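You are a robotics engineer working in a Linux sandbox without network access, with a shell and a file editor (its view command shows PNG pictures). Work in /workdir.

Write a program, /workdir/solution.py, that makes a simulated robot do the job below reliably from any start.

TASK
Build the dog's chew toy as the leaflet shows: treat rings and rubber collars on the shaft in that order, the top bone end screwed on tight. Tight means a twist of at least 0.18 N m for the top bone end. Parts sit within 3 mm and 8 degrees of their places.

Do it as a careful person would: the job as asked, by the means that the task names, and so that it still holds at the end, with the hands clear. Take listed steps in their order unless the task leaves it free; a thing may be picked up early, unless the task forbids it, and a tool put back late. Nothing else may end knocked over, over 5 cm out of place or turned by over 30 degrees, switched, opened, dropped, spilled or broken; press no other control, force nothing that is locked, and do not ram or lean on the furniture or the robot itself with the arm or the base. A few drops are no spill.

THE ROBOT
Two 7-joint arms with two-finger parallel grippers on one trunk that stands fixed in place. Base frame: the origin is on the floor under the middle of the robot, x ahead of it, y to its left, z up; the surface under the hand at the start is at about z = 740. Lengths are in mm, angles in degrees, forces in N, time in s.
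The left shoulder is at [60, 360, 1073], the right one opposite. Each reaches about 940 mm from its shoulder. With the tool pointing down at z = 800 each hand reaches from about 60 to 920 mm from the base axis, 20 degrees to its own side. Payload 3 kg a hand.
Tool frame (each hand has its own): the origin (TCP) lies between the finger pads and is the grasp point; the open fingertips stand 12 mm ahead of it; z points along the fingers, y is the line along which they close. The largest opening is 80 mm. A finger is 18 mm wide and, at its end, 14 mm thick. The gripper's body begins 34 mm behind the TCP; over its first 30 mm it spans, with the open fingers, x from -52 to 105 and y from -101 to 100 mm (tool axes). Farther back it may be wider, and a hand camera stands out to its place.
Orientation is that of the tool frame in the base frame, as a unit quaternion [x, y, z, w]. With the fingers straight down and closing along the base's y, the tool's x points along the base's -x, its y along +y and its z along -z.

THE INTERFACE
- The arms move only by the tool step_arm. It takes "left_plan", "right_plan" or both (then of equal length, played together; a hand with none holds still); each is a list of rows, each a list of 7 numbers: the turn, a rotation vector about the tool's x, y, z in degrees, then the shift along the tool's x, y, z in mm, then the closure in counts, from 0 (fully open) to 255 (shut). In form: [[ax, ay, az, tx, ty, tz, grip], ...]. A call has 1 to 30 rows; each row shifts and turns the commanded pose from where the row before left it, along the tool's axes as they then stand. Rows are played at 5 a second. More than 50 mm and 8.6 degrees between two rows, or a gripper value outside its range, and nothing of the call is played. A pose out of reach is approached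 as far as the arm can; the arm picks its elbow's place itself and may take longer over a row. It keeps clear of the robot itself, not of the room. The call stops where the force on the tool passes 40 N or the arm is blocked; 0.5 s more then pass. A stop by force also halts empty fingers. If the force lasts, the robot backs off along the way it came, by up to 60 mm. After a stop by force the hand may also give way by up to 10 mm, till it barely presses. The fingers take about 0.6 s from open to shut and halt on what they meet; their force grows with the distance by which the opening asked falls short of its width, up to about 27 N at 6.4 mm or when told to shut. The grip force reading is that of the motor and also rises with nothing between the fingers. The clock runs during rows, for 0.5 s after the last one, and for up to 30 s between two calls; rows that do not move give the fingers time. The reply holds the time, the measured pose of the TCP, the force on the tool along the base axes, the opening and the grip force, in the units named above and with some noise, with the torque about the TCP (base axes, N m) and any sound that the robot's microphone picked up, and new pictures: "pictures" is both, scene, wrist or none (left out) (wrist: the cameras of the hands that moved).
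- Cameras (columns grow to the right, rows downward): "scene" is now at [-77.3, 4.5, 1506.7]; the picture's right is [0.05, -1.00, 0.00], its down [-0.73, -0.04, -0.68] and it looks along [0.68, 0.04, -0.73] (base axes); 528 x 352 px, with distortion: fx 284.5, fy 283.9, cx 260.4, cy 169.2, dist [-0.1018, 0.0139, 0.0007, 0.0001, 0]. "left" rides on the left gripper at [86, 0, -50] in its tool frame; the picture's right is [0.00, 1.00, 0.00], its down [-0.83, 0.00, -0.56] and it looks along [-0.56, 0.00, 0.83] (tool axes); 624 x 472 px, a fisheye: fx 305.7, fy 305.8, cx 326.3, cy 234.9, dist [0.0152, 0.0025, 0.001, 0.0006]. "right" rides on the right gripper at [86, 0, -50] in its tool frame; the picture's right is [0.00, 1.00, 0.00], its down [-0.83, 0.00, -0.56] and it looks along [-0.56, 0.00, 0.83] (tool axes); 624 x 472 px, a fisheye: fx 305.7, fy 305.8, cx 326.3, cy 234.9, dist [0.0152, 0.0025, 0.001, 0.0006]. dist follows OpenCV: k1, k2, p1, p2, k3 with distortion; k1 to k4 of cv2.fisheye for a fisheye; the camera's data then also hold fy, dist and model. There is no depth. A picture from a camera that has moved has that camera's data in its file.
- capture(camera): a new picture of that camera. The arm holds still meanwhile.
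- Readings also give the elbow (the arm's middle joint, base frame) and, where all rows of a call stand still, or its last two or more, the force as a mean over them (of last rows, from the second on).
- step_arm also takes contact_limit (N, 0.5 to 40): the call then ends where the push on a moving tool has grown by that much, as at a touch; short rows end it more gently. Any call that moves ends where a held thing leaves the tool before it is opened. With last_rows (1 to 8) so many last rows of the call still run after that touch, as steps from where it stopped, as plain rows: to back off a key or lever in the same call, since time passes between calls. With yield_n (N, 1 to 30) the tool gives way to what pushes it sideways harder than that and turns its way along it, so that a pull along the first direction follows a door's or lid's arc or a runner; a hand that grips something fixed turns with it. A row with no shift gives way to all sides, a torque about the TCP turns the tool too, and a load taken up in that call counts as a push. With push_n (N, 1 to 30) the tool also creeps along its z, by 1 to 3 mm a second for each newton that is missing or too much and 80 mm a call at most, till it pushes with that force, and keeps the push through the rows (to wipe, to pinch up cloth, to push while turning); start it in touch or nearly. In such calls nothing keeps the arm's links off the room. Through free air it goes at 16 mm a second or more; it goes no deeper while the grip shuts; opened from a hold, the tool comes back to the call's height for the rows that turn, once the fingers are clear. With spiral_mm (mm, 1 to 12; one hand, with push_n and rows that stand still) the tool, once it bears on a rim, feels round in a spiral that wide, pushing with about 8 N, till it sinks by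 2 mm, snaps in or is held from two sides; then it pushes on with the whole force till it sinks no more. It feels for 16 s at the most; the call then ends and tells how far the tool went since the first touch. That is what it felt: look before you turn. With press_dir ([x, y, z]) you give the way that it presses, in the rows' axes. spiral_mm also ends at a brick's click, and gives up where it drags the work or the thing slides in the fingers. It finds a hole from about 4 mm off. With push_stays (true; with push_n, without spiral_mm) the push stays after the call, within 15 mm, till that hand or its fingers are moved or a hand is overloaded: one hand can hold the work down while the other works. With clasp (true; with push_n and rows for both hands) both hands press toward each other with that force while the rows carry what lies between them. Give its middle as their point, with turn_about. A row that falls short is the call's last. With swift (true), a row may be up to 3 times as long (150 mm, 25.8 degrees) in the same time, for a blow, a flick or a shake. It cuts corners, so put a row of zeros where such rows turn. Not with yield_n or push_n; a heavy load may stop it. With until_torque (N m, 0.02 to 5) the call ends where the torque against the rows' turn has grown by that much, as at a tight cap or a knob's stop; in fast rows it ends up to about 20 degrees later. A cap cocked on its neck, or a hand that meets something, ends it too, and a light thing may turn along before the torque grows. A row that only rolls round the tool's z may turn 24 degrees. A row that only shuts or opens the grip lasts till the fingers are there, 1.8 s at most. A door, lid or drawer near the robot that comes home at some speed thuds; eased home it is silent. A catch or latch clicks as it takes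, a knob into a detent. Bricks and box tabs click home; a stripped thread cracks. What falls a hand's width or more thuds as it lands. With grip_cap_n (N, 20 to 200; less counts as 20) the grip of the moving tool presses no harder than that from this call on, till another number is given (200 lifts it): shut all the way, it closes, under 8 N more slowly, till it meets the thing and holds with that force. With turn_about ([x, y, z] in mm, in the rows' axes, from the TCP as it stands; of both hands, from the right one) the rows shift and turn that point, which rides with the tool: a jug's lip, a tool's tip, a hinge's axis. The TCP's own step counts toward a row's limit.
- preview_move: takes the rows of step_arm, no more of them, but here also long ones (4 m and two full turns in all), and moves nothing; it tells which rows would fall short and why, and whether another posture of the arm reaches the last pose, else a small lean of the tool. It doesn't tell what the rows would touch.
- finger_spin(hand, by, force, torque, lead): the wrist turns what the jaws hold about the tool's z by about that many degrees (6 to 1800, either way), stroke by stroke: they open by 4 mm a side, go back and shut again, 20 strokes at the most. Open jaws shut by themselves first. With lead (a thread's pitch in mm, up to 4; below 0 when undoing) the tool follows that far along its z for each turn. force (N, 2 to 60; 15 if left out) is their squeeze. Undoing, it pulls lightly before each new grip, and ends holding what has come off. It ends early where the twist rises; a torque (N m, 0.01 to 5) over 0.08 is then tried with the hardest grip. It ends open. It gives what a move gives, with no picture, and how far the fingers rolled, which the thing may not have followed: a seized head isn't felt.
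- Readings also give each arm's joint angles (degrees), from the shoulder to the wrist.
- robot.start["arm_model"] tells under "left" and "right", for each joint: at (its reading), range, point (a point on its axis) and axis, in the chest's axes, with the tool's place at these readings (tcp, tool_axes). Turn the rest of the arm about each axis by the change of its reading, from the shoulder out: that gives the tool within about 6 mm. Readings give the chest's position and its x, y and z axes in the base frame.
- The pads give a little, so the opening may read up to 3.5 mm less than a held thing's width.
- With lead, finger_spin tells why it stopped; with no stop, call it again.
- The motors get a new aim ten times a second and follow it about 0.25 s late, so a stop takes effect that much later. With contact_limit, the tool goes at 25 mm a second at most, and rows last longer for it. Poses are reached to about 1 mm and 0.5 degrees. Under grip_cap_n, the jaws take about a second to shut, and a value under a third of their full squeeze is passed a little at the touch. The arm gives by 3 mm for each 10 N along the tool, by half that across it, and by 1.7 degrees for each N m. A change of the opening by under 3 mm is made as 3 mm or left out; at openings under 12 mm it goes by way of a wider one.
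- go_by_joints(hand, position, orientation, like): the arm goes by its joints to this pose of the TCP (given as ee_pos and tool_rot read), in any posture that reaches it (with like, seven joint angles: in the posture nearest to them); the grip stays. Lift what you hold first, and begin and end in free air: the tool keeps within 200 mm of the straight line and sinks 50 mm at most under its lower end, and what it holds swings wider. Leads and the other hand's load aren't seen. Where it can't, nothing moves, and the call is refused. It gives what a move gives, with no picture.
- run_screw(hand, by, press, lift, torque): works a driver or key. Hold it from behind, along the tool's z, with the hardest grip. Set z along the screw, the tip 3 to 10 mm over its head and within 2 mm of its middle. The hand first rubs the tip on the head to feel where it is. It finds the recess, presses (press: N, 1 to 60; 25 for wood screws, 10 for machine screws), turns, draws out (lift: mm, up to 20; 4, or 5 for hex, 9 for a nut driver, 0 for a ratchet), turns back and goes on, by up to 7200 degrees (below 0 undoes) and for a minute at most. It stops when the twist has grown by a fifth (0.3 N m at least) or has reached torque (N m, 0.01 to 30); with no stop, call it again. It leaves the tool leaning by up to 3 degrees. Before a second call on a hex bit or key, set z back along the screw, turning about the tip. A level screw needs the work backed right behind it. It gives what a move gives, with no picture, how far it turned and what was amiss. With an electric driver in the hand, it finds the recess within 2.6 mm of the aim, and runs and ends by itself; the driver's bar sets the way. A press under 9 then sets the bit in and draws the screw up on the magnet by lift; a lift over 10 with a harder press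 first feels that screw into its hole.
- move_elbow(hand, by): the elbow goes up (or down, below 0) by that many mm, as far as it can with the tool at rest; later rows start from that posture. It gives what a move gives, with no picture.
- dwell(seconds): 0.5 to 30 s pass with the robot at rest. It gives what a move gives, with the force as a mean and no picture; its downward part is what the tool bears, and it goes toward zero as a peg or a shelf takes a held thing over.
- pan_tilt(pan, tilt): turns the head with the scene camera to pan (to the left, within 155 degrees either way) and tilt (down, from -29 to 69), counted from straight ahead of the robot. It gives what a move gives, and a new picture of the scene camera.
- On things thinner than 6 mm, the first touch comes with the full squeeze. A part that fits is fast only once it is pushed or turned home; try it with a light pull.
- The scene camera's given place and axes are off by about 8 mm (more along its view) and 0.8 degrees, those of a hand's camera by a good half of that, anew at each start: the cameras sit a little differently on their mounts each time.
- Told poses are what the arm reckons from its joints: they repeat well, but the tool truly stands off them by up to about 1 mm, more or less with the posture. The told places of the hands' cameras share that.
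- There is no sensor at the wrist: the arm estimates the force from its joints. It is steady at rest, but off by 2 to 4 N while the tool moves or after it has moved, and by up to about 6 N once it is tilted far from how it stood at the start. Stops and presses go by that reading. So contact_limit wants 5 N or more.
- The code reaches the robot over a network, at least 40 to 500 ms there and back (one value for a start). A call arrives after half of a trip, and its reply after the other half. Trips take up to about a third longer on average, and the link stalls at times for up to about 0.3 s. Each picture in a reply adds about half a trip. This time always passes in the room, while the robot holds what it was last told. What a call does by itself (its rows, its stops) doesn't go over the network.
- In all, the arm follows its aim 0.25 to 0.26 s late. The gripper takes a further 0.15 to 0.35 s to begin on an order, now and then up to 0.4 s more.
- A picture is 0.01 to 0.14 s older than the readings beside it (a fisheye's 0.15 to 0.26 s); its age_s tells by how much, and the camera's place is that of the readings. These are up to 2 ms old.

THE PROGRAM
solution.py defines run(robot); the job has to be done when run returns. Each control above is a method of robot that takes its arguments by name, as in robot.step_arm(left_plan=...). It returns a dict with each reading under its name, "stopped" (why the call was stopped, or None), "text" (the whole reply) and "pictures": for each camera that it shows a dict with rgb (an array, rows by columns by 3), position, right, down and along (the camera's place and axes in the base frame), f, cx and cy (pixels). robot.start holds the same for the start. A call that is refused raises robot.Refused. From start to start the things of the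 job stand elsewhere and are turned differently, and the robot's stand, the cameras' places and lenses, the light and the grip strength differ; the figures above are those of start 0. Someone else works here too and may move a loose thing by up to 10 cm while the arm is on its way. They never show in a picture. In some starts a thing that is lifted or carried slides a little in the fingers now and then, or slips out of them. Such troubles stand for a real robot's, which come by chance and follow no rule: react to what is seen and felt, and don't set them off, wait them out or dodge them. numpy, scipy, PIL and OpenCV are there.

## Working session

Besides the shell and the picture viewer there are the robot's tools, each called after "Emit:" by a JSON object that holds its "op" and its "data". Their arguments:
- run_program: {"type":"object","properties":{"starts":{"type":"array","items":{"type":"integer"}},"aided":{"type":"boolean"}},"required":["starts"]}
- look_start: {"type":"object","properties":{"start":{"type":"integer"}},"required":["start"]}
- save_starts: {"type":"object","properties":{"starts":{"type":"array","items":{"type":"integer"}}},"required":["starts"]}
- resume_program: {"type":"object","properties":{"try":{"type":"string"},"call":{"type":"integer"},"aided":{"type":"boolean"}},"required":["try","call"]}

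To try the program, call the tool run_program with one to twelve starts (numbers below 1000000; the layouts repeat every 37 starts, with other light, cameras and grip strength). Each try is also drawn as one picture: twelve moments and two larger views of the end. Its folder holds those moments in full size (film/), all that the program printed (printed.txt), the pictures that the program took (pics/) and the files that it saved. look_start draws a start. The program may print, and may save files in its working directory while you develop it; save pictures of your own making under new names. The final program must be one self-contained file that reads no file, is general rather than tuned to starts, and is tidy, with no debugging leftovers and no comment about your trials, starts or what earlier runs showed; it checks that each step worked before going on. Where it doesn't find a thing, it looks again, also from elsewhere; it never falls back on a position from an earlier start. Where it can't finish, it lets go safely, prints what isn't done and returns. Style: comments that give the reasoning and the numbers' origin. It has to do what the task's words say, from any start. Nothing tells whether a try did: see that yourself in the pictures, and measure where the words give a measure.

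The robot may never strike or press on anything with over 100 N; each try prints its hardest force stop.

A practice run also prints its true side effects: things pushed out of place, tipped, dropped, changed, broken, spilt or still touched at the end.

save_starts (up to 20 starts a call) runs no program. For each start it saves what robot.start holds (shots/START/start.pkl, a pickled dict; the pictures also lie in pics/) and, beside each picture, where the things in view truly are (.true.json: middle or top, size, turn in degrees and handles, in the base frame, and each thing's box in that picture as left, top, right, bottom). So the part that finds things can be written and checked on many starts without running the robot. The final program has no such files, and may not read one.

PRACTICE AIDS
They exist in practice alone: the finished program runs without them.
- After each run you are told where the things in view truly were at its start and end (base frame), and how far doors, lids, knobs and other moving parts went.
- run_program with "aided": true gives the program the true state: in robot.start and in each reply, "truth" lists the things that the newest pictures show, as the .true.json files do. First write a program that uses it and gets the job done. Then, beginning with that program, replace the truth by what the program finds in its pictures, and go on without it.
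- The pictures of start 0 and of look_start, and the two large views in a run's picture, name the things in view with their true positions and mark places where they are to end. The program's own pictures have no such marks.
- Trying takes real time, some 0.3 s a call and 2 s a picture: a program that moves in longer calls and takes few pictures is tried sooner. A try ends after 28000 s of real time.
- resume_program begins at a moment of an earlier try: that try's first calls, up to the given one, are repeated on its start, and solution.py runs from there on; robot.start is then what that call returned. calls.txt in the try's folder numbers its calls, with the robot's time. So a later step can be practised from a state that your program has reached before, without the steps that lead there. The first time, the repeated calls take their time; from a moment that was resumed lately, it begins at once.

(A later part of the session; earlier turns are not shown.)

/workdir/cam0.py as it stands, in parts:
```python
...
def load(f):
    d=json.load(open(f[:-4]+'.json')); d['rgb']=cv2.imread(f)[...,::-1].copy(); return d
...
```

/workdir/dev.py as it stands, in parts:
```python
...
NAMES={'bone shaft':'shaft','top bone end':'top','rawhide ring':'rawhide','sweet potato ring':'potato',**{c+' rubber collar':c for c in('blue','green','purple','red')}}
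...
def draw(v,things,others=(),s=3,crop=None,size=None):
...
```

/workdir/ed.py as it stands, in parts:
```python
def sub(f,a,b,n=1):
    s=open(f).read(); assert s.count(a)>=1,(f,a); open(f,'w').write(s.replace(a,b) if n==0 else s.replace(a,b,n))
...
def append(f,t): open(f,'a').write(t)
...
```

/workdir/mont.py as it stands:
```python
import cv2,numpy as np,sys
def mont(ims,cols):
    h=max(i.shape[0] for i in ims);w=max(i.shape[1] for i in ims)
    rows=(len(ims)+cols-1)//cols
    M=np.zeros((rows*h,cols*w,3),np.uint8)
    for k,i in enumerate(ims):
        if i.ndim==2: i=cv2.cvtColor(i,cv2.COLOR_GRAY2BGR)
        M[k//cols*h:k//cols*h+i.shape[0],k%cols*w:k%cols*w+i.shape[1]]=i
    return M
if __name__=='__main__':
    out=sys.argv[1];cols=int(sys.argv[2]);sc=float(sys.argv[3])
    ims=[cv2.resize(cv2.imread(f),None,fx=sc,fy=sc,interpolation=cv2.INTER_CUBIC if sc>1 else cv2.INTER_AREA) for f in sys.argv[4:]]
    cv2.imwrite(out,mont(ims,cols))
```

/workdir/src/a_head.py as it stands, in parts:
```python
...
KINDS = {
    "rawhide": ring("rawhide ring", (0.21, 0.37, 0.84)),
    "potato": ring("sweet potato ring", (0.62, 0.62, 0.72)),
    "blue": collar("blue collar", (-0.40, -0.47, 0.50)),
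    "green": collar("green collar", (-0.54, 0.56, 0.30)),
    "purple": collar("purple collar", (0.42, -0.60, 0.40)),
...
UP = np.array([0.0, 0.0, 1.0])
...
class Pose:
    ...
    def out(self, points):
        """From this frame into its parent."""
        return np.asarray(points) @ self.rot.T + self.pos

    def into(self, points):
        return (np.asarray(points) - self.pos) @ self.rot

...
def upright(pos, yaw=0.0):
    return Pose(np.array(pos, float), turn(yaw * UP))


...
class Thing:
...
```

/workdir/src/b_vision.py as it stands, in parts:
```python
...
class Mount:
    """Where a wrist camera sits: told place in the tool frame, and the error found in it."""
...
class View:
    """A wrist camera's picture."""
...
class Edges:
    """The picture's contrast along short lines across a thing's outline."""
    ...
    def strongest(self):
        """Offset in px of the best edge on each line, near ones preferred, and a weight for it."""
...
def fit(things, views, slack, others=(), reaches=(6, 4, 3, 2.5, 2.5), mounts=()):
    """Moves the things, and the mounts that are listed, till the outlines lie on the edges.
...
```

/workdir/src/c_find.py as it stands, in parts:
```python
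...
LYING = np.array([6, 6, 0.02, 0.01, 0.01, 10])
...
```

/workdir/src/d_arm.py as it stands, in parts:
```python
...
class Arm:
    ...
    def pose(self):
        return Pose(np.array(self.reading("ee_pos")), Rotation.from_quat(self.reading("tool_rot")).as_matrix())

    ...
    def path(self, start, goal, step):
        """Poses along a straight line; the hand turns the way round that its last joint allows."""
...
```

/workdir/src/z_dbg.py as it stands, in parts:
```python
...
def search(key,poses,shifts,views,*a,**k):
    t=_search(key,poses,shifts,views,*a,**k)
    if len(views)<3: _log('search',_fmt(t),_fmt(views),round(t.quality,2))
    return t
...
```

```bash
cd /workdir; sed -n 331,800p src/f_job.py; cat src/z_dbg.py; cat ed.py
```

```text
            raise Setback(f"the {name} does not go over the tip")
        arm.release()
        arm.go(arm.pose.at_height(over.pos[2]), step=20)
        view = arm.look()
        self.confirm(self.shaft, view, stack_on(self.shaft, self.count + 1))
        part = find_on_shaft(self.shaft, self.count, [view])
        if not (part and is_seated(part, self.shaft, self.count)):
            raise Setback(f"the {name} is not on its seat")
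        self.count += 1
        print(f"the {name} is on the shaft")

    # ------------------------------------------------------------ the top bone end

    @property
    def top_height(self):
        return self.top.pose.pos[2] - self.shaft.pose.pos[2]

    @property
    def top_angle(self):
        return self.top.pose.yaw - self.shaft.pose.yaw

    def turn_over(self, giver):
        """The hands meet level, high over the board, and the other one takes the top by its upper
        lobe from behind. Once that hand points down again, the hole is underneath."""
        taker, top = self.other(giver), giver.load
        self.bring(giver, tool_pose([600, 0, 1020], -90 * giver.side, 90))
        self.check_hold(giver, giver.look())
        tool = tool_pose(top.pose.out([28 * np.sign(top.pose.rot[2, 0]), 0, 7.5]), -90 * taker.side, 90)
        taker.opening = 62
        taker.travel(tool @ upright([0, 0, -90]))
        taker.pinch_lobe(tool)
        taker.load, taker.hold_known, taker.source = top, True, giver.source
        taker.hold = taker.pose.inverse() @ top.pose @ Pose(top.height * UP, turn([180, 0, 0]))
        giver.withdraw()

    def start_thread(self, arm, nudge):
        """Sets the top on the tip and turns it as far as the wrist goes."""
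        # From 65 mm higher the camera sees the tip past the near lobe.
        over = tool_pose(self.over_shaft(arm).pos + 65 * UP, self.shaft.pose.yaw + STARTING_ANGLE)
        tip = self.aim(arm, arm.wound(over, -35), nudge)
        yaw_by = wrap(self.shaft.pose.yaw + STARTING_ANGLE - arm.carried.yaw, 180)
        arm.sink_to(arm.placing(tip + 4 * UP, yaw_by))
        arm.feel_to(arm.placing(tip - 4 * UP), step=1.2, limit=5)
        self.top = arm.load
        self.top.pose = arm.carried
        arm.play([arm.pose] * 3, push_n=6)
        arm.twist(arm.winding(arm.pose) + 140, push_n=6)

    def base_under_top(self, view, z):
        """The shaft under the top with its underside at z, however it is turned."""
        guess = Thing("shaft", upright([*self.top.pose.pos[:2], z], self.shaft.pose.yaw))
        return search("shaft", spun("shaft", guess.pose), around(2), [view], LYING / [4, 4, 1, 1, 1, 1],
                      [*stack_on(guess, self.count), self.top])

    def is_fast(self, arm):
        """A light pull on the top: if its thread has taken, the toy comes up and is set down again."""
        rest, floor = arm.carried.pos[2], self.shaft.pose.pos[2]
        arm.go(arm.pose.shifted(HOVER * UP), tolerance=1.5, step=8)
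        view = arm.look()
        self.confirm_hold(arm, view)
        standing, hanging = (self.base_under_top(view, z) for z in (floor, floor + arm.carried.pos[2] - rest))
        if standing.quality > max(hanging.quality, 0.5):
            self.top = None
            return False
        arm.set_down(rest)
        return True

    def see_toy(self, arm):
        """Looks at the top on the shaft from the hand just over it."""
        view = arm.look()
        self.confirm(self.top, view, self.stack, slack=[3, 3, 1, 0.5, 0.5, 8])
        shaft = self.base_under_top(view, self.shaft.pose.pos[2])
        if shaft.quality < 0.5:
            raise Setback("the lower bone end does not stand under the top")
        self.shaft = shaft

    def grip_top(self, arm=None):
        """Takes the top on the shaft by its waist, with the wrist wound back. Returns the arm."""
        arm = arm or next(iter(self.takers()), None)
        if arm is None:
            raise Setback("the toy is out of reach")
        top, grip = self.top, grips("top")[0]
        arm.opening = 60
        for _ in range(3):
            over = arm.wound(upright(top.pose.pos, top.pose.yaw) @ grip.pose, -35).shifted(42 * UP)
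            if not self.other(arm).load:
                self.other(arm).park()
            arm.travel(over)
            self.see_toy(arm)
            top.pose = upright(top.pose.pos, over.yaw + wrap(top.pose.yaw - over.yaw, 180))
            if abs(wrap(top.pose.yaw - over.yaw)) < 12:
                break
        self.take(arm, top, grip)
        return arm

    def screw_on(self):
        """Starts the thread. Then stroke by stroke, pressing lightly, till the top is home and
        takes the shaft along."""
        arm = self.grip_top() if self.top else self.fetch("top")
        if not self.top and shows_hole(Thing("top", arm.carried), arm.look()):
            print("the top lies upside down")
            return self.turn_over(arm)
        nudges = list(NUDGES)
        while not (self.top and self.is_fast(arm)):
            if not nudges:
                raise Setback("the top's thread does not take")
            self.start_thread(arm, nudges.pop(0))
        self.grip_top(arm)
        for _ in range(16):
            # Half a turn of the lower end would not show, so the last strokes are shorter.
            near, yaw = self.top_height < SEAT + 2.5, self.shaft.pose.yaw
            arm.twist(min(130 if near else 180, arm.winding(arm.pose) + 145), push_n=6)
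            self.top.pose = arm.carried
            arm.release()
            self.grip_top(arm)
            if abs(wrap(self.shaft.pose.yaw - yaw, 180)) > 15 and self.top_height < SEAT + 2:
                self.snug = self.top_angle
                return
        raise Setback("the top does not come home")

    def tighten(self):
        """The board's friction holds less than the twist asked for, and no hand fits on the lower
        end while it stands. So the toy is raised, and the other hand pinches a lobe from aside."""
        arm = next((arm for arm in self.arms if arm.load), None) or self.grip_top()
        helper = self.other(arm)
        spot = upright([self.board.pos[0] - 60, 0, BOARD], -90 * helper.side)     # both arms reach it
        hand = tool_pose(spot.pos, arm.pose.yaw + spot.yaw - self.shaft.pose.yaw)
        self.carry_toy(arm, upright(spot.pos, spot.yaw + arm.wound(hand, -60).yaw - hand.yaw))

        # Leaning by 60 degrees the helper's palm clears the rings; its camera then hangs 57 mm low.
        pinch, raised = tool_pose([-28, 0, 13], 0, 60), spot.shifted(61 * UP)
        helper.opening = 62
        helper.travel(raised @ pinch @ upright([0, 0, -70]))
        arm.go(arm.placing(raised.out(SEAT * UP)), step=15)
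        views = [helper.look(), arm.look()]
        self.check_hold(arm, views[1])
        if arm.hold.tilt > 4 or self.top_height < SEAT + 61 - 4:
            raise Askew("the toy has slid in the hand")
        others = [*stack_on(Thing("shaft", raised), self.count), self.top]
        shaft = search("shaft", [raised], around(8, (-3, 0, 3)), views, [5, 5, 3, 2, 2, 8], others)
        if shaft.quality < 0.5:
            raise Setback("the toy does not hang where it should")
        helper.pinch_lobe(shaft.pose @ pinch)

        # The first 20 degrees or so only take up the play in the two grips.
        twists = [0.0, 0.0]
        while len(twists) < 18 and np.mean(twists[-2:]) < TWIST_AIM:
            arm.twist(3)
            twists.append(arm.reading("moment")[2])
        self.twist = np.mean(sorted(twists)[-3:])
        helper.withdraw()
        self.put_back(arm)

    def put_back(self, arm):
        """Stands the toy where the shaft stood at first, and sees that it stays so."""
        arm.go(arm.placing(self.shaft.pose.out((SEAT + HOVER) * UP)), tolerance=1.5, step=15)
        self.other(arm).park()
        hand = tool_pose(self.place.pos, arm.pose.yaw + self.place.yaw - self.shaft.pose.yaw)
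        yaw_by = arm.wound(hand, np.clip(arm.winding(arm.pose) - 90, -140, -40)).yaw - hand.yaw
        if arm.reaches(tool_pose(self.place.out((SEAT + 65) * UP), hand.yaw + yaw_by)):
            self.carry_toy(arm, upright(self.place.pos, self.place.yaw + yaw_by))
        self.stand_toy(arm, BOARD + SEAT)
        self.see_toy(arm)

    def raise_toy(self, toy):
        """One hand takes the fallen toy by a ring and holds it upright, which leaves that hand's
        camera hanging 54 mm under the toy. So the other hand takes it by its top and stands it down."""
        options = [(*found, arm) for arm in self.arms for found in [best_grip(arm, toy, [], self.board)] if found]
        if not options:
            return
        _, grip, giver = min(options, key=lambda option: option[0])
        taker, lying = self.other(giver), toy.pose @ grip.pose
        giver.opening = grip.gap
        self.bring(giver, lying.shifted(45 * UP))
        self.take(giver, toy, grip)
        try:
            giver.travel(tool_pose([self.board.pos[0] - 60, 0, BOARD + 70 + grip.pose.pos[2]], -90 * giver.side, 90))
            self.confirm_hold(giver, giver.look())
            giver.go(giver.placing(giver.carried.pos), step=10)
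            self.shaft = Thing("shaft", upright(giver.carried.pos, giver.carried.yaw))
            self.top.pose = upright(giver.carried.out(SEAT * UP))
            self.grip_top(taker)
        except Setback:
            if giver.load:
                self.bring(giver, lying.shifted(3 * UP))
                giver.release()
            raise
        self.shaft.pose = self.shaft.pose.at_height(BOARD)
        giver.withdraw()
        self.stand_toy(taker, BOARD + SEAT)

    def inspect(self):
        """Tight is what both the twist that was felt and the turn that is seen say."""
        turned = wrap(self.snug - self.top_angle - 60, 180) + 60
        print(f"the top has gone {turned:.0f} degrees past snug, under {self.twist:.2f} N m")
        self.done = self.twist > TWIST_LEAST and turned > TURN_LEAST and is_seated(self.top, self.shaft, self.count)
        if not self.done:
            self.twist = None
            if turned > 35:     # it still ran freely
                self.snug = None

    # ------------------------------------------------------------ all of it

    def stand_back(self):
        """After a setback: the pinching hand withdraws, and a hand that has the toy stands it down."""
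        for arm in self.arms:
            if arm.pose.tilt > 50 and (not arm.load or self.other(arm).load):
                arm.withdraw()
        for arm in self.arms:
            if arm.load and arm.load is self.shaft:
                self.stand_toy(arm, BOARD)
            elif arm.load and arm.load is self.top:
                self.stand_toy(arm, min(arm.carried.pos[2], self.shaft.pose.pos[2] + SEAT))

    def step(self):
        if self.count < len(ORDER):
            self.thread(self.fetch(ORDER[self.count]))
        elif self.snug is None:
            self.screw_on()
        elif self.twist is None:
            self.tighten()
        else:
            self.inspect()

    def build(self):
        """Step by step; after a setback everything is looked for anew."""
        setback, misses, farthest = Setback(), 0, 0
        while not self.done and misses < PATIENCE:
            try:
                if setback:
                    self.stand_back()
                    if not isinstance(setback, Askew):
                        self.look_around(misses)
                    self.place = self.place or self.shaft.pose.at_height(BOARD)
                setback = None
                self.step()
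            except (Setback, self.link.robot.Refused) as error:
                print(error)
                setback = error
            progress = self.count + (self.snug is not None) + (self.twist is not None)
            misses, farthest = (0, progress) if progress > farthest else (misses + 1, farthest)

    def leave(self):
        """Puts down whatever is still held and takes the hands away."""
        for arm in self.arms:
            for action in (self.stand_back, lambda: arm.load and self.set_aside(arm), arm.park):
                try:
                    action()
                except (Setback, self.link.robot.Refused) as setback:
                    print(setback)

    def report(self):
        if self.done:
            return "done: the chew toy is built and its top is tight"
        left = [f"put the {KINDS[key].name} on" for key in ORDER[self.count:]]
        left += ["stand the toy upright" if self.twist else "screw the top bone end on tight"]
        return "not done: " + ", ".join(left)


def run(robot):
    job = Job(robot)
    job.build()
    job.leave()
    print(job.report())


# ================================================================ DEV ONLY
import sys as _sys, resource as _res, pickle as _pickle, functools as _ft, time as _time, traceback as _tb
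np.set_printoptions(precision=1, suppress=True, linewidth=200)
_NAMES={'bone shaft':'shaft','top bone end':'top','rawhide ring':'rawhide','sweet potato ring':'potato',**{c+' rubber collar':c for c in('blue','green','purple','red')}}
_S={'depth':0,'job':None,'truth':None,'n':0,'calls':0}
_LOG=open('log.txt','w',buffering=1)
def _log(*a):
    j=_S['job']; t=j.link.readings['clock'] if j and hasattr(j,'link') else 0
    print(f"{t:6.1f} c{_S['calls']:<4d}"+'  '*_S['depth'],*a,file=_LOG)
def _fmt(x):
    if isinstance(x,Arm): return x.name
    if isinstance(x,Thing): return f'{x.key}@{_fmt(x.pose)}'
    if isinstance(x,Pose): return f'{x.pos} y{x.yaw:.1f} t{x.tilt:.1f}'
    if isinstance(x,Grip): return f'grip(c{x.cost} gap{x.gap} {_fmt(x.pose)})'
    if isinstance(x,View): return f'v{x.n}'
    if isinstance(x,(list,tuple)): return '['+', '.join(map(_fmt,x))+']' if len(x)<4 else f'[{len(x)}]'
    if isinstance(x,float): return f'{x:.2f}'
    return str(x)
def _true(thing):
    T=[t for t in _S['truth'] or [] if _NAMES.get(t['name'])==thing.key]
    if not T: return ''
    c=thing.pose.out(thing.height/2*UP); t=min(T,key=lambda t:np.linalg.norm(c-t['centre']))
    return f"err{c-t['centre']}"+(f" yaw{wrap(thing.pose.yaw-t['yaw'],180):.1f}" if thing.key in('top','shaft') else '')+(f" truetilt{t['tilt']}" if t['tilt'] else '')
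def _wrap(cls,name,after=None):
    f=getattr(cls,name)
    @_ft.wraps(f)
    def g(self,*a,**k):
        if cls is Job: _S['job']=self
        _log((self.name+'.' if cls is Arm else '')+name,*map(_fmt,a),*(f'{q}={_fmt(v)}' for q,v in k.items()))
        _S['depth']+=1; t0=_time.process_time()
        try:
            r=f(self,*a,**k)
            if r is not None or after: _log('->',_fmt(r) if r is not None else '',after(self,*a) if after else '',f'cpu{_time.process_time()-t0:.0f}' if _time.process_time()-t0>2 else '')
            return r
        except Setback as e:
            _log('!!',e); raise
        finally: _S['depth']-=1
    setattr(cls,name,g)
def _swivel(arm):
    a=unit(arm.wrist(arm.pose)-arm.shoulder); e=np.array(arm.reading('elbow'))-arm.shoulder; e=e-a*(e@a); u=unit(UP-a*a[2])
    return np.degrees(np.arctan2(np.cross(u,e)@a,u@e))*arm.side
def _state(arm): return f"{_fmt(arm.pose)} F{arm.reading('contact_force')} M{arm.reading('moment')} gap{arm.gap} gf{arm.reading('grip_force')} q{[round(q) for q in arm.reading('joint angles')]} sw{_swivel(arm):.0f} w{arm.winding(arm.pose):.0f}"
_after={'locate':lambda j,*a:f'count {j.count} '+''.join(f'\n{"":20}{_fmt(t)} q{t.quality:.2f} {_true(t)}' for t in [j.shaft,j.top,*j.loose] if t),
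        'calibrate':lambda j,*a:_fmt(j.board)+''.join(f' {m.name} {m.mount.shift} {m.mount.twist.round(2).tolist()} {m.mount.white.round(2).tolist() if m.mount.white is not None else None}' for m in j.arms),
        'confirm':lambda j,t,*a:_fmt(t)+' '+_true(t),
        'confirm_hold':lambda j,arm,*a:_fmt(arm.hold)+' '+_true(arm.load),
        'see_toy':lambda j,*a:_fmt(j.shaft)+' '+_true(j.shaft)+' top '+_fmt(j.top)+' '+_true(j.top)+f' rel {wrap(j.top.pose.yaw-j.shaft.pose.yaw,180):.0f}',
        'take':lambda j,arm,*a:_state(arm)}
for _n,_f in list(vars(Job).items()):
    if callable(_f) and _n not in('__init__','other','besides','takers','bring','choose','build','step','over_shaft','report'): _wrap(Job,_n,_after.get(_n))
for _n in ('feel_to','sink_to','set_fingers','twist','set_down','pinch_lobe','withdraw'): _wrap(Arm,_n,lambda a,*x:_state(a))
for _n in ('travel',): _wrap(Arm,_n,lambda a,*x:f"q{[round(q) for q in a.reading('joint angles')]} sw{_swivel(a):.0f}")
_twist=Arm.twist
def _tw(self,d,**k):
    j=_S['job']; h=j.other(self)
    def mz(): return h.reading('moment')[2]+np.cross(h.pose.pos-self.carried.pos,h.reading('contact_force'))[2]/1000
    before=mz(); _twist(self,d,**k)
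    if d==3: _log(f"HELPER {before:.2f} {mz():.2f} own {self.reading('moment')[2]:.2f} F{h.reading('contact_force')} M{h.reading('moment')}")
Arm.twist=_tw
_search=search
def search(key,poses,shifts,views,*a,**k):
    t=_search(key,poses,shifts,views,*a,**k)
    if len(views)<3: _log('search',_fmt(t),_fmt(views),round(t.quality,2))
    return t
_View_init=View.__init__
def _vi(self,picture,tool,gap,mount):
    _View_init(self,picture,tool,gap,mount); self.n=_S['n']=_S['n']+1
    cv2.imwrite(f'v{self.n:03d}.png',np.asarray(picture['rgb'])[...,::-1])
    _pickle.dump(dict(pic={k:v for k,v in picture.items() if k!='rgb'},tool=(tool.pos,tool.rot),gap=gap,mount=vars(mount),truth=_S['truth'],arm=_S.get('cam')),open(f'v{self.n:03d}.pkl','wb'))
View.__init__=_vi
class _Robot:
    def __init__(s,r): s._r=r; s.start=r.start; s.Refused=r.Refused; _S['truth']=r.start.get('truth')
    def __getattr__(s,n):
        f=getattr(s._r,n)
        def g(**k):
            r=f(**k); _S['calls']+=1
            if n=='go_by_joints': _log('JOINTS',k['hand'],r[k['hand']+'_joint angles'])
            if n=='capture': _S['truth']=r.get('truth'); _S['cam']=k['camera']
            if r.get('stopped'): _log('STOP',r['stopped'][:200])
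            for l in r['text'].split('\n'):
                if l.startswith(('sound','heard')) or 'thud' in l or 'click' in l or 'crack' in l: _log('TEXT',l[:200])
            return r
        return g
_run=run
class _Stop(Exception): pass
def run(robot):
    try: _run(_Robot(robot))
    except _Stop: print('dev stop')
    except Exception: _log(_tb.format_exc()); raise
    _log('END cpu',_time.process_time(),'MB',_res.getrusage(0).ru_maxrss//1024)
_STOP_AT=None
if _STOP_AT:
    def _stop(self,*a): raise _Stop()
    setattr(Job,_STOP_AT,_stop)
def sub(f,a,b,n=1):
    s=open(f).read(); assert s.count(a)>=1,(f,a); open(f,'w').write(s.replace(a,b) if n==0 else s.replace(a,b,n))
def between(f,a,b,new):
    s=open(f).read(); i=s.index(a); j=s.index(b,i) if b else len(s); open(f,'w').write(s[:i]+new+s[j:])
def append(f,t): open(f,'a').write(t)
A,B,C,D,P,F,Z=['/workdir/src/'+x for x in('a_head.py','b_vision.py','c_find.py','d_arm.py','e_plan.py','f_job.py','z_dbg.py')]
```

```bash
cd /workdir; cat t9.py; cat dev.py; ls runs | tail -30; ls runs/030* | head -30; du -sh runs; df -h /workdir | tail -1
```

```text
from t7 import *
rows=[]
import os
for run in sorted(glob.glob('runs/021*')+glob.glob('runs/024*')+glob.glob('runs/03*')):
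    if not os.path.exists(run+'/log.txt'): continue
    L=open(run+'/log.txt').read().split('\n')
    for i,l in enumerate(L):
        m=re.search(r'confirm_hold (\w+) v(\d+)',l)
        if not m: continue
        S=[re.search(r'search (\w+)@\[(.*?)\] y(\S+) t(\S+) \[v\d+\] (\S+)',x) for x in L[i+1:i+3]]
        if not all(S): continue
        d=pickle.load(open(f'{run}/v{int(m.group(2)):03d}.pkl','rb')); key=S[0].group(1); tool=Pose(*d['tool'])
        T=[t for t in d['truth'] or [] if NAMES.get(t['name'])==key]
        if not T or tool.tilt>3: continue
        h=KINDS[key].solids[-1][3]; P=[np.array(s.group(2).split(),float)+h/2*UP for s in S]
        t=min(T,key=lambda t:np.linalg.norm(P[0]-t['centre']))
        sh=[re.search(r'shaft@.* err\[(.*?)\]',x) for x in L[i+3:i+9]]; sh=[np.array(x.group(1).split(),float)@tool.rot for x in sh if x]
        g=[re.search(r'gap(\S+) gf(\S+)',x) for x in L[i::-1][:40]]; g=[x for x in g if x]
        rows.append((run[5:],int(m.group(2)),key,*[(p-t['centre'])@tool.rot for p in P],[float(s.group(5)) for s in S],[float(s.group(4)) for s in S],min(t['tilt'],180-t['tilt']),sh[0] if sh else None,d['gap'],tool.into(t['centre'])))
for name,keys in(('ring',('rawhide','potato')),('collar',('blue','green','purple','red')),('top',('top',))):
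    R=[r for r in rows if r[2] in keys and r[7]<4]; print(name,len(R))
    for k,n in((3,'slid'),(4,'swung')):
        E=np.array([r[k] for r in R]); D=np.array([r[k]-r[8] for r in R if r[8] is not None])
        print('  ',n,'err',E.mean(0),E.std(0),'rel shaft',D.mean(0),D.std(0),'x pct',np.percentile(D[:,0],[0,5,50,95,100]),'q',np.percentile([r[5][k-3] for r in R],[0,5,50]))
for r in rows:
    if r[5][1]>r[5][0]+0.05 or r[7]>=4: print(r[:3],r[3],r[4],r[5],r[6],'true',r[7],r[10],'gap',r[9])
import glob,json,cv2,numpy as np,sys
def src(): return ''.join(open(f).read() for f in sorted(glob.glob('/workdir/src/[a-y]_*.py')))
exec(compile(src(),'src','exec'),globals())
from mont import mont
np.set_printoptions(precision=2,suppress=True,linewidth=200)
NAMES={'bone shaft':'shaft','top bone end':'top','rawhide ring':'rawhide','sweet potato ring':'potato',**{c+' rubber collar':c for c in('blue','green','purple','red')}}
a_=np.radians(34.2); MA=np.array([[0,1,0],[-np.cos(a_),0,-np.sin(a_)],[-np.sin(a_),0,np.cos(a_)]]).T
def oldview(f,mount,gap=80):
    d=json.load(open(f[:-4]+'.json')); d['rgb']=cv2.imread(f)[...,::-1].copy()
    R=np.array([d['right'],d['down'],d['along']]).T@MA.T
    v=View(d,Pose(np.array(d['position'])-R@mount.place,R),gap,mount); v.file=f; return v
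def truth(T):
    out=[]
    for t in T:
        if t['name'] in NAMES:
            c=np.array(t['centre'],float); h=t['size'][2]
            R=turn([0,-t['tilt'],0])@turn([0,0,t['yaw']])
            p=c-R[:,2]*h/2
            if not t['tilt'] and abs(p[2]-752)<1.1: p[2]=752
            out.append(Thing(NAMES[t['name']],Pose(p,R)))
    return out
def draw(v,things,others=(),s=3,crop=None,size=None):
    im=cv2.resize(np.clip(v.rgb[...,::-1]*1.2,0,255).astype(np.uint8),None,fx=s,fy=s,interpolation=cv2.INTER_CUBIC); A=[]
    for t in things:
        P,N=visible_outline(t,v,others or things)
        px=(v.pixels(P)+.5)*s-.5; A.append(px)
        for p in px: cv2.circle(im,(int(p[0]*16),int(p[1]*16)),14,(255,255,0),-1,cv2.LINE_AA,4)
    if crop:
        A=np.concatenate(A)
        if not len(A): return np.zeros((size,size,3),np.uint8)
        c=(A.min(0)+A.max(0))/2; r=np.ptp(A,axis=0).max()/2+crop*s
        im=cv2.getRectSubPix(im,(int(2*r),int(2*r)),tuple(c))
        if size: im=cv2.resize(im,(size,size),interpolation=cv2.INTER_AREA)
    return im

import pickle
def loadviews(run,nums):
    mounts={}; out=[]
    for n in nums:
        d=pickle.load(open(f'{run}/v{n:03d}.pkl','rb')); pic=d['pic']; pic['rgb']=cv2.imread(f'{run}/v{n:03d}.png')[...,::-1].copy()
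        if d['arm'] not in mounts:
            late=[pickle.load(open(f,'rb')) for f in sorted(glob.glob(run+'/v*.pkl'))]
            m=Mount(None); vars(m).update([l for l in late if l['arm']==d['arm']][-1]['mount']); mounts[d['arm']]=m
        v=View(pic,Pose(*d['tool']),d['gap'],mounts[d['arm']]); v.truth=d['truth']; v.n=n; out.append(v)
    return out
021_start18
021_start19
021_start20
021_start21
021_start22
022_start17
023_start17
024_start23
024_start24
024_start25
024_start26
024_start27
024_start28
024_start29
024_start30
024_start31
024_start32
024_start33
024_start34
025_start33
030_start106
030_start116
030_start119
030_start121
030_start14
030_start144
030_start177
030_start33
030_start35
030_start36
runs/030_start106:
calls.txt
film
film.png
log.txt
pics
printed.txt
solution.py
v001.pkl
v001.png
v002.pkl
v002.png
v003.pkl
v003.png
v004.pkl
v004.png
v005.pkl
v005.png
v006.pkl
v006.png
v007.pkl
v007.png
v008.pkl
v008.png
v009.pkl
v009.png
v010.pkl
v010.png
v011.pkl
v011.png
2.5G	runs
/dev/vda        252G  4.4G   77G   6% /
```

```bash
cd /workdir; python3 t9.py | cut -c1-220 | head -70
```

```text
ring 98
   slid err [-0.08  0.15 -0.33] [0.94 0.71 0.57] rel shaft [-0.11  0.17 -0.34] [0.73 0.46 0.57] x pct [-1.36 -1.03 -0.17  0.73  5.  ] q [0.48 0.75 0.85]
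   swung err [ 0.1   0.16 -0.46] [0.97 0.72 0.76] rel shaft [ 0.06  0.18 -0.46] [0.75 0.47 0.76] x pct [-4.08 -0.81  0.02  1.11  2.69] q [0.55 0.78 0.86]
collar 112
   slid err [-1.19  0.17  0.19] [1.38 0.7  0.73] rel shaft [-1.18  0.08  0.18] [1.38 0.46 0.73] x pct [-5.07 -4.67 -0.89  0.35  1.08] q [0.53 0.64 0.79]
   swung err [-2.66  0.17  0.99] [1.49 0.73 1.28] rel shaft [-2.65  0.08  0.99] [1.46 0.47 1.28] x pct [-5.22 -4.91 -2.69 -0.65  5.67] q [0.45 0.68 0.84]
top 91
   slid err [-0.2   0.03  0.08] [0.93 0.64 0.97] rel shaft [-0.41  0.25  0.12] [0.52 0.49 0.6 ] x pct [-1.25 -1.22 -0.48  0.35  0.4 ] q [0.27 0.46 0.87]
   swung err [ 0.66  0.1  -0.01] [6.65 0.83 3.87] rel shaft [-0.07  0.32 -0.12] [1.73 0.6  1.28] x pct [-1.25 -1.2  -0.49  0.48  7.67] q [0.28 0.32 0.86]
('021_start17', 35, 'blue') [ 0.84 -0.4  -1.7 ] [-1.76 -0.38 -0.2 ] [0.83, 0.89] [0.8, 1.0] true 1 [-1.56  0.73  8.2 ] gap 39.9
('021_start17', 39, 'potato') [ 1.37 -0.45 -1.8 ] [ 2.   -0.49 -2.3 ] [0.74, 0.81] [0.4, 0.6] true 0 [-0.21  0.77  9.6 ] gap 48.3
('021_start20', 93, 'rawhide') [ 6.5  -2.38 -0.9 ] [ 4.19 -2.36  0.3 ] [0.74, 0.83] [0.2, 1.0] true 0 [-7.36  1.52  9.3 ] gap 48.4
('021_start21', 60, 'blue') [-1.24 -1.11 -0.3 ] [-1.91 -2.06 -5.9 ] [0.7, 0.76] [0.7, 22.9] true 0 [0.55 0.88 5.8 ] gap 40.6
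('021_start21', 96, 'rawhide') [-1.14 -0.36  0.4 ] [-3.86 -0.38  2.41] [0.48, 0.55] [0.7, 3.2] true 0 [0.71 0.15 9.  ] gap 49.3
('021_start21', 102, 'red') [-0.54 -0.28 -0.  ] [-3.07 -0.26  1.09] [0.62, 0.7] [0.7, 0.6] true 0 [-0.32 -0.02  6.2 ] gap 40.2
('024_start23', 15, 'blue') [-0.34 -0.11  0.6 ] [-3.59 -0.27  2.41] [0.84, 0.94] [1.1, 0.4] true 0 [-0.05  0.54  5.8 ] gap 39.8
('024_start23', 41, 'purple') [-0.32 -0.84  0.8 ] [-3.28 -0.69  2.41] [0.77, 0.92] [1.1, 0.2] true 0 [-0.17  0.89  6.1 ] gap 40.3
('024_start23', 50, 'red') [ 0.63  0.06 -0.7 ] [-4.25  0.18  1.69] [0.74, 0.9] [1.4, 0.4] true 0 [-1.39  0.38  5.3 ] gap 40.1
('024_start24', 21, 'green') [ 0.42  0.58 -0.5 ] [-3.79  0.73  1.39] [0.71, 0.8] [0.9, 0.9] true 0 [-0.61  0.23  6.  ] gap 40.3
('024_start24', 30, 'purple') [-0.19  0.05  0.  ] [-2.91 -0.09  1.4 ] [0.69, 0.8] [1.2, 0.3] true 0 [-0.29  0.49  5.6 ] gap 40.6
('024_start24', 59, 'top') [0.42 0.55 6.5 ] [18.73 -2.59  1.01] [0.27, 0.38] [1.4, 29.4] true 2 [0.06 0.07 4.8 ] gap 32.6
('024_start25', 13, 'blue') [-0.45  0.38  0.3 ] [-3.3   0.36  1.89] [0.67, 0.87] [1.2, 2.9] true 2 [-0.46 -0.29  6.8 ] gap 40.2
('024_start25', 21, 'green') [-0.29  1.17  0.6 ] [-4.09  0.83  2.68] [0.69, 0.86] [1.2, 0.8] true 0 [-0.05 -0.86  6.1 ] gap 40.2
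('024_start25', 29, 'purple') [-0.92  0.85  0.3 ] [-3.89  0.58  1.91] [0.77, 0.93] [0.8, 0.9] true 1 [-0.64 -0.53  6.1 ] gap 40.2
('024_start25', 38, 'rawhide') [-0.8   0.46  0.5 ] [-0.48  0.46  0.3 ] [0.82, 0.89] [0.5, 0.3] true 0 [ 1.06 -0.32  8.4 ] gap 48.2
('024_start25', 44, 'red') [-0.3   0.85 -0.09] [-3.3   0.63  1.51] [0.75, 0.9] [0.8, 0.7] true 0 [-0.21 -0.64  6.  ] gap 40.5
('024_start26', 21, 'green') [-1.94 -0.34 -0.09] [-3.51 -0.47  0.73] [0.69, 0.75] [0.4, 1.1] true 0 [1.98 0.38 6.19] gap 40.6
('024_start26', 25, 'potato') [-0.75  0.29  0.1 ] [ 0.1   0.39 -0.6 ] [0.78, 0.86] [0.4, 0.8] true 0 [ 1.09 -0.2   8.5 ] gap 47.8
('024_start27', 31, 'green') [-0.77  0.22  0.51] [-2.61  0.17  1.42] [0.8, 0.88] [1.0, 0.6] true 0 [0.01 0.08 5.7 ] gap 39.7
('024_start27', 47, 'red') [-1.02 -0.04  0.  ] [-2.77 -0.05  0.8 ] [0.79, 0.89] [0.9, 0.3] true 0 [0.39 0.09 6.1 ] gap 39.9
('024_start29', 15, 'blue') [-1.82 -0.12  0.1 ] [-4.1  -0.04  1.11] [0.76, 0.83] [0.7, 1.6] true 0 [0.77 0.3  6.5 ] gap 40.6
('024_start29', 23, 'green') [-1.02  0.78 -0.6 ] [-4.75  0.88  1.3 ] [0.73, 0.86] [1.2, 2.6] true 1 [ 1.09 -0.66  6.4 ] gap 40.0
('024_start29', 37, 'green') [-0.42 -0.28 -0.5 ] [-1.91 -0.35  0.2 ] [0.56, 0.63] [1.0, 1.9] true 0 [-0.58  0.61  6.7 ] gap 40.3
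('024_start30', 13, 'blue') [ 0.67  0.02 -0.8 ] [-2.19  0.07  0.61] [0.74, 0.8] [0.4, 1.7] true 1 [-1.22  0.24  7.71] gap 40.6
('024_start32', 28, 'blue') [-2.25  0.13  0.1 ] [-4.02  0.12  0.91] [0.81, 0.87] [0.4, 1.1] true 1 [1.55 0.26 5.5 ] gap 40.6
('024_start34', 33, 'rawhide') [-0.37  0.41 -1.7 ] [ 0.26  0.55 -2.1 ] [0.78, 0.87] [0.8, 0.6] true 1 [ 1.49 -0.33  9.09] gap 48.8
('030_start106', 20, 'blue') [-1.28 -0.46 -0.01] [-3.53 -0.64  1.08] [0.79, 0.86] [0.7, 0.6] true 0 [0.36 0.29 6.9 ] gap 40.5
('030_start116', 37, 'red') [-0.32  0.32  0.3 ] [-3.13  0.23  1.69] [0.8, 0.86] [0.5, 1.0] true 0 [0.4  0.03 5.9 ] gap 40.4
('030_start119', 52, 'red') [ 0.49  0.69 -0.1 ] [-2.07  0.26  1.2 ] [0.82, 0.89] [0.6, 0.6] true 0 [-1.07 -0.26  6.9 ] gap 40.5
('030_start121', 17, 'potato') [-0.57  0.12 -0.  ] [-0.16  0.15 -0.2 ] [0.85, 0.92] [0.4, 0.7] true 0 [-0.14 -0.23  8.1 ] gap 49.2
('030_start121', 31, 'purple') [-0.83  0.24  0.6 ] [-3.38 -0.04  1.81] [0.77, 0.86] [0.6, 0.5] true 0 [0.74 0.05 5.1 ] gap 40.6
('030_start14', 31, 'green') [ 0.26  0.82 -0.4 ] [-3.56  0.64  1.51] [0.83, 0.91] [0.5, 1.2] true 0 [-1.31 -0.4   6.21] gap 40.3
('030_start144', 15, 'blue') [-0.98  0.21 -0.4 ] [-2.23  0.28  0.29] [0.65, 0.71] [0.7, 0.3] true 0 [ 1.09 -0.04  6.  ] gap 40.0
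('030_start144', 31, 'purple') [-0.27  0.1  -0.4 ] [-3.8  0.1  1.5] [0.65, 0.71] [1.1, 0.8] true 1 [0.5  0.33 5.6 ] gap 40.0
('030_start177', 21, 'blue') [-0.63  0.06 -0.8 ] [-3.83  0.1   0.79] [0.74, 0.85] [0.7, 1.5] true 1 [-0.58  0.14  6.8 ] gap 40.5
('030_start177', 22, 'blue') [-3.77  0.32  1.91] [-4.09  0.35  2.01] [0.87, 0.87] [4.2, 4.4] true 4 [-1.02  0.08  5.7 ] gap 40.5
('030_start177', 30, 'green') [-1.31 -0.1   0.49] [-4.13  0.05  1.88] [0.74, 0.8] [0.2, 1.2] true 1 [-0.18  0.16  6.  ] gap 40.5
('030_start33', 15, 'blue') [ 0.2  -0.68  0.4 ] [-1.86 -0.75  1.5 ] [0.62, 0.69] [1.5, 0.9] true 1 [0.08 0.5  5.9 ] gap 40.6
('030_start33', 57, 'red') [-1.65 -0.68  0.3 ] [-4.   -0.53  1.4 ] [0.87, 0.96] [0.6, 0.5] true 0 [0.16 0.56 6.3 ] gap 40.6
('030_start35', 23, 'green') [-1.48  1.24 -0.  ] [-3.8   1.28  1.19] [0.83, 0.91] [0.8, 0.4] true 1 [ 0.95 -1.18  5.7 ] gap 40.0
('030_start35', 31, 'purple') [-1.1   1.11  0.2 ] [-3.73  1.16  1.49] [0.83, 0.92] [1.1, 0.5] true 0 [ 1.09 -1.1   5.1 ] gap 40.3
('030_start35', 33, 'purple') [-4.83  1.    1.1 ] [-4.83  1.    1.1 ] [0.87, 0.88] [4.3, 4.4] true 4 [ 1.87 -1.03  5.3 ] gap 40.0
('030_start35', 34, 'purple') [-4.26  0.81  0.5 ] [-4.17  0.78  0.5 ] [0.88, 0.88] [5.2, 5.2] true 5 [ 1.16 -0.93  5.6 ] gap 39.8
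('030_start35', 35, 'purple') [-4.7   0.77  1.23] [-4.67  0.86  1.23] [0.87, 0.87] [5.8, 5.8] true 5 [ 1.7  -0.7   4.99] gap 39.8
('030_start35', 36, 'purple') [-4.27  0.8   1.  ] [-4.27  0.8   1.  ] [0.81, 0.81] [6.8, 6.8] true 6 [ 1.23 -0.74  4.8 ] gap 39.8
('030_start36', 21, 'green') [-1.58  0.91  0.51] [-4.64  1.11  2.13] [0.77, 0.89] [0.1, 1.4] true 1 [ 0.71 -0.32  6.29] gap 40.2
('030_start36', 32, 'purple') [-1.65  1.61 -0.19] [-3.65  1.7   0.81] [0.8, 0.89] [1.1, 0.8] true 1 [-0.19 -0.9   6.7 ] gap 39.9
```

```bash
cd /workdir; cat > t10.py <<'E'
from dev import *
import re,os
def cases(keys):
    for run in sorted(glob.glob('runs/021*')+glob.glob('runs/024*')+glob.glob('runs/03*')):
        if not os.path.exists(run+'/log.txt'): continue
        L=open(run+'/log.txt').read().split('\n')
        for i,l in enumerate(L):
            m=re.search(r'confirm_hold (\w+) v(\d+)',l)
            if not m: continue
            S=re.search(r'search (\w+)@\[(.*?)\] y(\S+) t(\S+) \[v\d+\] (\S+)',L[i+1])
            if not S or S.group(1) not in keys: continue
            n=int(m.group(2)); key=S.group(1)
            d=pickle.load(open(f'{run}/v{n:03d}.pkl','rb')); tool=Pose(*d['tool'])
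            T=[t for t in d['truth'] or [] if NAMES.get(t['name'])==key]
            if not T or tool.tilt>3: continue
            t=min(T,key=lambda t:np.linalg.norm(tool.pos-t['centre']))
            if min(t['tilt'],180-t['tilt'])>1: continue
            pic=d['pic']; pic['rgb']=cv2.imread(f'{run}/v{n:03d}.png')[...,::-1].copy()
            mo=Mount(None); vars(mo).update(d['mount'])
            v=View(pic,tool,d['gap'],mo)
            sh=[re.search(r'shaft@.* err\[(.*?)\]',x) for x in L[i+3:i+9]]; sh=[np.array(x.group(1).split(),float) for x in sh if x]
            yield run,n,key,v,np.array(t['centre'],float),(sh[0]*[1,1,0] if sh else None)
if __name__=='__main__':
    C=[c for c in cases(('blue','green','purple','red')) if c[5] is not None]
    print(len(C))
    _outline=outline
    for sx,sy in((1,1),(.97,.97),(.96,.96),(1,.96),(1.02,.96),(1,.95)):
        def outline(kind,eye):
            p,n=_outline(kind,eye); return p*[sx,sy,1],n
        E=[];Q=[]
        for run,n,key,v,c,sh in C:
            t=Thing(key,upright(c+sh-7.5*UP,v.tool.yaw))
            fit([t],[v],[3]*3+[6,6,0.01])
            E.append((t.pose.out(7.5*UP)-c-sh)@v.tool.rot);Q.append(t.quality)
        E=np.array(E); print(sx,sy,E.mean(0),E.std(0),np.percentile(E[:,0],[0,5,50,95,100]),np.percentile(Q,[0,5,50]))
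    outline=_outline
    ims=[draw(v,[Thing(key,upright(c+sh-7.5*UP,v.tool.yaw))],crop=12,size=400) for run,n,key,v,c,sh in C[5::12]][:8]
    cv2.imwrite('v/held.png',np.vstack([np.hstack(ims[:4]),np.hstack(ims[4:8])]))
E
python3 t10.py
```

```text
107
1 1 [-2.34  0.08  0.82] [1.18 0.42 0.76] [-4.74 -4.3  -2.24 -0.44  2.1 ] [0.3  0.63 0.82]
0.97 0.97 [-2.34  0.08  0.82] [1.18 0.42 0.76] [-4.74 -4.3  -2.24 -0.44  2.1 ] [0.3  0.63 0.82]
0.96 0.96 [-2.34  0.08  0.82] [1.18 0.42 0.76] [-4.74 -4.3  -2.24 -0.44  2.1 ] [0.3  0.63 0.82]
1 0.96 [-2.34  0.08  0.82] [1.18 0.42 0.76] [-4.74 -4.3  -2.24 -0.44  2.1 ] [0.3  0.63 0.82]
1.02 0.96 [-2.34  0.08  0.82] [1.18 0.42 0.76] [-4.74 -4.3  -2.24 -0.44  2.1 ] [0.3  0.63 0.82]
1 0.95 [-2.34  0.08  0.82] [1.18 0.42 0.76] [-4.74 -4.3  -2.24 -0.44  2.1 ] [0.3  0.63 0.82]
```

```bash
cd /workdir; python3 - <<'E'
from ed import *
sub('t10.py',"from dev import *","from dev import *\nimport dev")
sub('t10.py',"        E=[];Q=[]","        dev.outline=outline\n        E=[];Q=[]")
sub('t10.py',"    outline=_outline\n","    dev.outline=_outline\n")
E
python3 t10.py
```

```text
107
1 1 [-2.34  0.08  0.82] [1.18 0.42 0.76] [-4.74 -4.3  -2.24 -0.44  2.1 ] [0.3  0.63 0.82]
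0.97 0.97 [-0.14  0.07 -0.44] [1.   0.43 0.73] [-2.14 -1.8  -0.1   1.46  2.99] [0.37 0.62 0.83]
0.96 0.96 [ 0.61  0.06 -0.87] [0.95 0.43 0.73] [-1.25 -0.96  0.61  2.2   3.48] [0.33 0.64 0.83]
1 0.96 [ 0.65  0.07 -0.85] [0.94 0.43 0.74] [-1.27 -0.94  0.64  2.25  2.8 ] [0.22 0.62 0.81]
1.02 0.96 [ 0.67  0.08 -0.85] [0.94 0.43 0.74] [-1.28 -0.93  0.68  2.25  2.75] [0.17 0.63 0.79]
1 0.95 [ 1.43  0.07 -1.29] [0.93 0.44 0.74] [-0.4  -0.07  1.43  3.02  3.51] [0.2  0.63 0.81]
```

View /workdir/v/held.png

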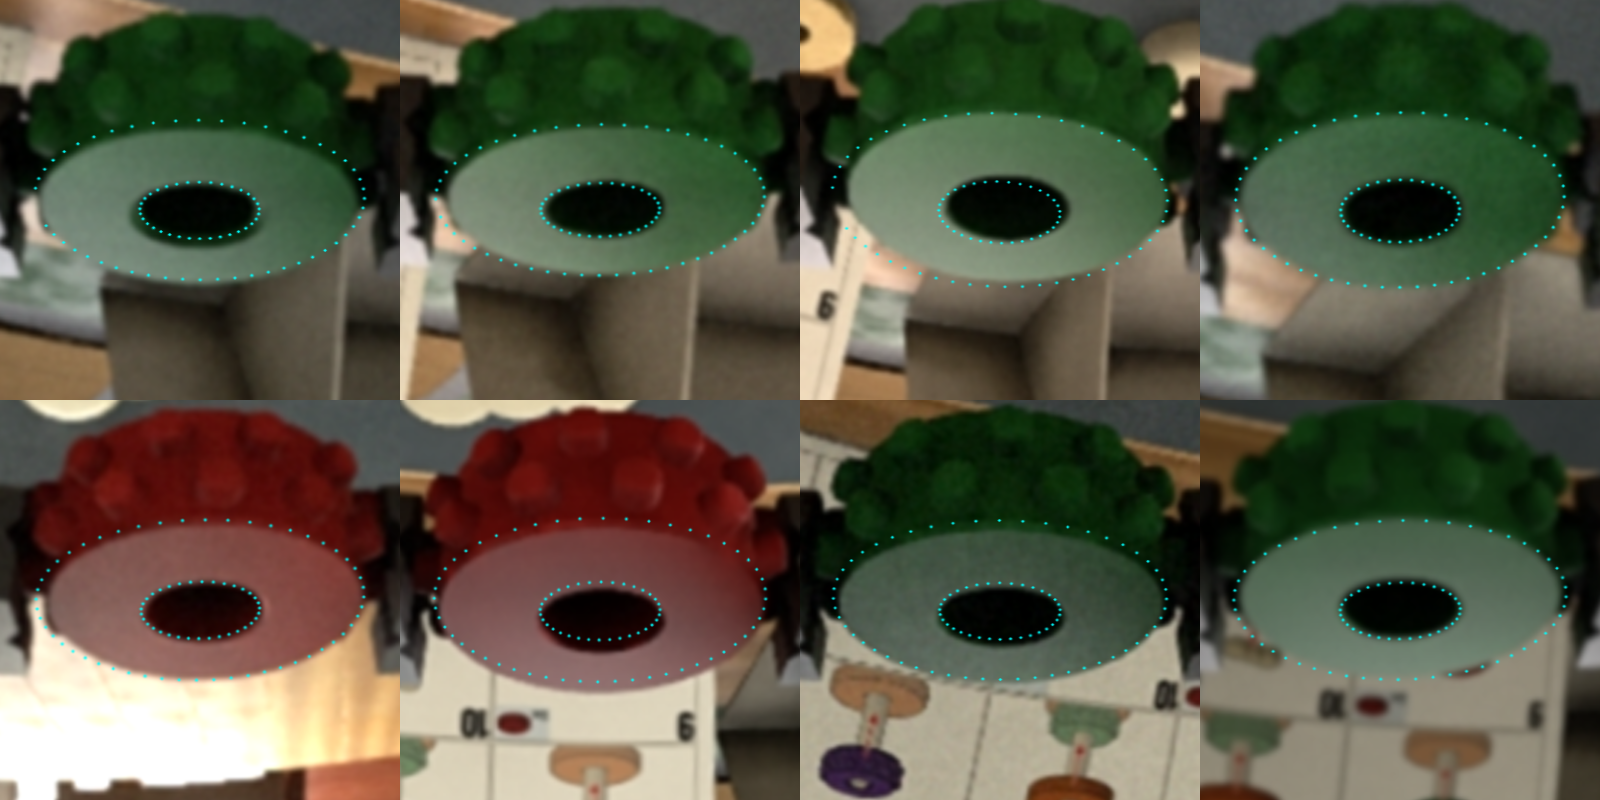

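```bash
cd /workdir; cat > t11.py <<'E'
from dev import *
import dev,re,os
from dataclasses import replace
from t10 import cases
def resting():
    for run in sorted(glob.glob('runs/024*')+glob.glob('runs/03*')):
        if not os.path.exists(run+'/log.txt'): continue
        L=open(run+'/log.txt').read().split('\n')
        for i,l in enumerate(L):
            m=re.search(r'confirm (blue|green|purple|red)@\[(.*?)\] y\S+ t0.0 v(\d+)',l)
            if not m: continue
            n=int(m.group(3)); key=m.group(1)
            d=pickle.load(open(f'{run}/v{n:03d}.pkl','rb')); tool=Pose(*d['tool'])
            if tool.pos[2]>810: continue
            pic=d['pic']; pic['rgb']=cv2.imread(f'{run}/v{n:03d}.png')[...,::-1].copy()
            mo=Mount(None); vars(mo).update(d['mount'])
            yield key,View(pic,tool,d['gap'],mo),np.array(m.group(2).split(),float)
def radial(t,v):
    e=Edges(t,v,4); o,w=e.strongest(); r=np.hypot(*t.pose.into(e.points)[:,:2].T); out=[]
    nl=abs(e.normals@v.tool.rot[:,1])
    for sel in (r<10,r>10):
        s=sel&(nl>0.9)
        out.append(np.median((o/e.scale)[s]) if s.sum()>2 else np.nan)
    return out
R=[]
for key,v,p in list(resting())[::2]:
    t=Thing(key,upright(p)); fit([t],[v],LYING)
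    if t.quality>0.6: R.append(radial(t,v))
R=np.array(R); print('resting',len(R),np.nanmedian(R,0),np.nanstd(R,0))
C=[c for c in cases(('blue','green','purple','red')) if c[5] is not None]
R=[]
for run,n,key,v,c,sh in C:
    t=Thing(key,upright(c+sh-7.5*UP,v.tool.yaw)); fit([t],[v],[0.3,0.3,2,1,1,0.01]); R.append(radial(t,v)+[v.gap])
R=np.array(R); print('held',len(R),np.nanmedian(R,0),np.nanstd(R,0)); ok=~np.isnan(R).any(1); print(np.corrcoef(R[ok].T))
for ri,ro in((6.4,17.7),(6.4,17.2),(6.4,17.1),(6.3,17.1),(6.5,17.2),(6.4,17.0)):
  for slack in ([3]*3+[6,6,0.01],[.7]*3+[2,2,0.01]):
    for k in ('blue','green','purple','red'): dev.KINDS[k]=replace(dev.KINDS[k],circles=(ri,ro))
    E=[];Q=[]
    for run,n,key,v,c,sh in C:
        t=Thing(key,upright(c+sh-7.5*UP,v.tool.yaw))
        fit([t],[v],slack)
        E.append((t.pose.out(7.5*UP)-c-sh)@v.tool.rot);Q.append(t.quality)
    E=np.array(E); print(ri,ro,slack[0],E.mean(0),E.std(0),np.percentile(E[:,0],[0,5,50,95,100]),np.percentile(Q,[0,5,50]))
E
python3 t11.py
```

```text
resting 43 [0.04 0.07] [0.11 0.17]
held 107 [-0.04 -0.36 40.2 ] [0.15 0.26 0.3 ]
[[ 1.   -0.06 -0.02]
 [-0.06  1.   -0.18]
 [-0.02 -0.18  1.  ]]
6.4 17.7 3 [-2.34  0.08  0.82] [1.18 0.42 0.76] [-4.74 -4.3  -2.24 -0.44  2.1 ] [0.3  0.63 0.82]
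6.4 17.7 0.7 [-0.69  0.08 -0.06] [0.33 0.41 0.45] [-1.4  -1.18 -0.73 -0.15  0.64] [0.21 0.62 0.77]
6.4 17.2 3 [-0.54  0.08 -0.22] [0.94 0.44 0.72] [-2.57 -2.15 -0.48  0.89  2.39] [0.34 0.64 0.85]
6.4 17.2 0.7 [-0.34  0.07 -0.32] [0.38 0.42 0.53] [-1.35 -0.95 -0.34  0.22  0.65] [0.29 0.63 0.84]
6.4 17.1 3 [-0.14  0.07 -0.45] [0.92 0.44 0.71] [-2.1  -1.67 -0.05  1.32  2.78] [0.33 0.65 0.85]
6.4 17.1 0.7 [-0.18  0.07 -0.42] [0.39 0.42 0.53] [-1.18 -0.85 -0.15  0.39  0.78] [0.29 0.67 0.85]
6.3 17.1 3 [-0.01  0.07 -0.52] [0.93 0.44 0.73] [-1.98 -1.59  0.04  1.51  2.66] [0.34 0.65 0.85]
6.3 17.1 0.7 [-0.12  0.07 -0.45] [0.39 0.42 0.53] [-1.11 -0.77 -0.12  0.46  0.87] [0.27 0.63 0.84]
6.5 17.2 3 [-0.66  0.07 -0.16] [0.92 0.44 0.7 ] [-2.67 -2.21 -0.58  0.71  2.65] [0.32 0.66 0.85]
6.5 17.2 0.7 [-0.4   0.07 -0.29] [0.38 0.42 0.53] [-1.43 -1.   -0.37  0.16  0.58] [0.29 0.66 0.83]
6.4 17.0 3 [ 0.26  0.07 -0.69] [0.89 0.44 0.71] [-1.62 -1.22  0.34  1.63  2.97] [0.32 0.68 0.85]
6.4 17.0 0.7 [ 0.    0.07 -0.54] [0.39 0.42 0.53] [-0.97 -0.68  0.06  0.5   0.81] [0.27 0.68 0.84]
```

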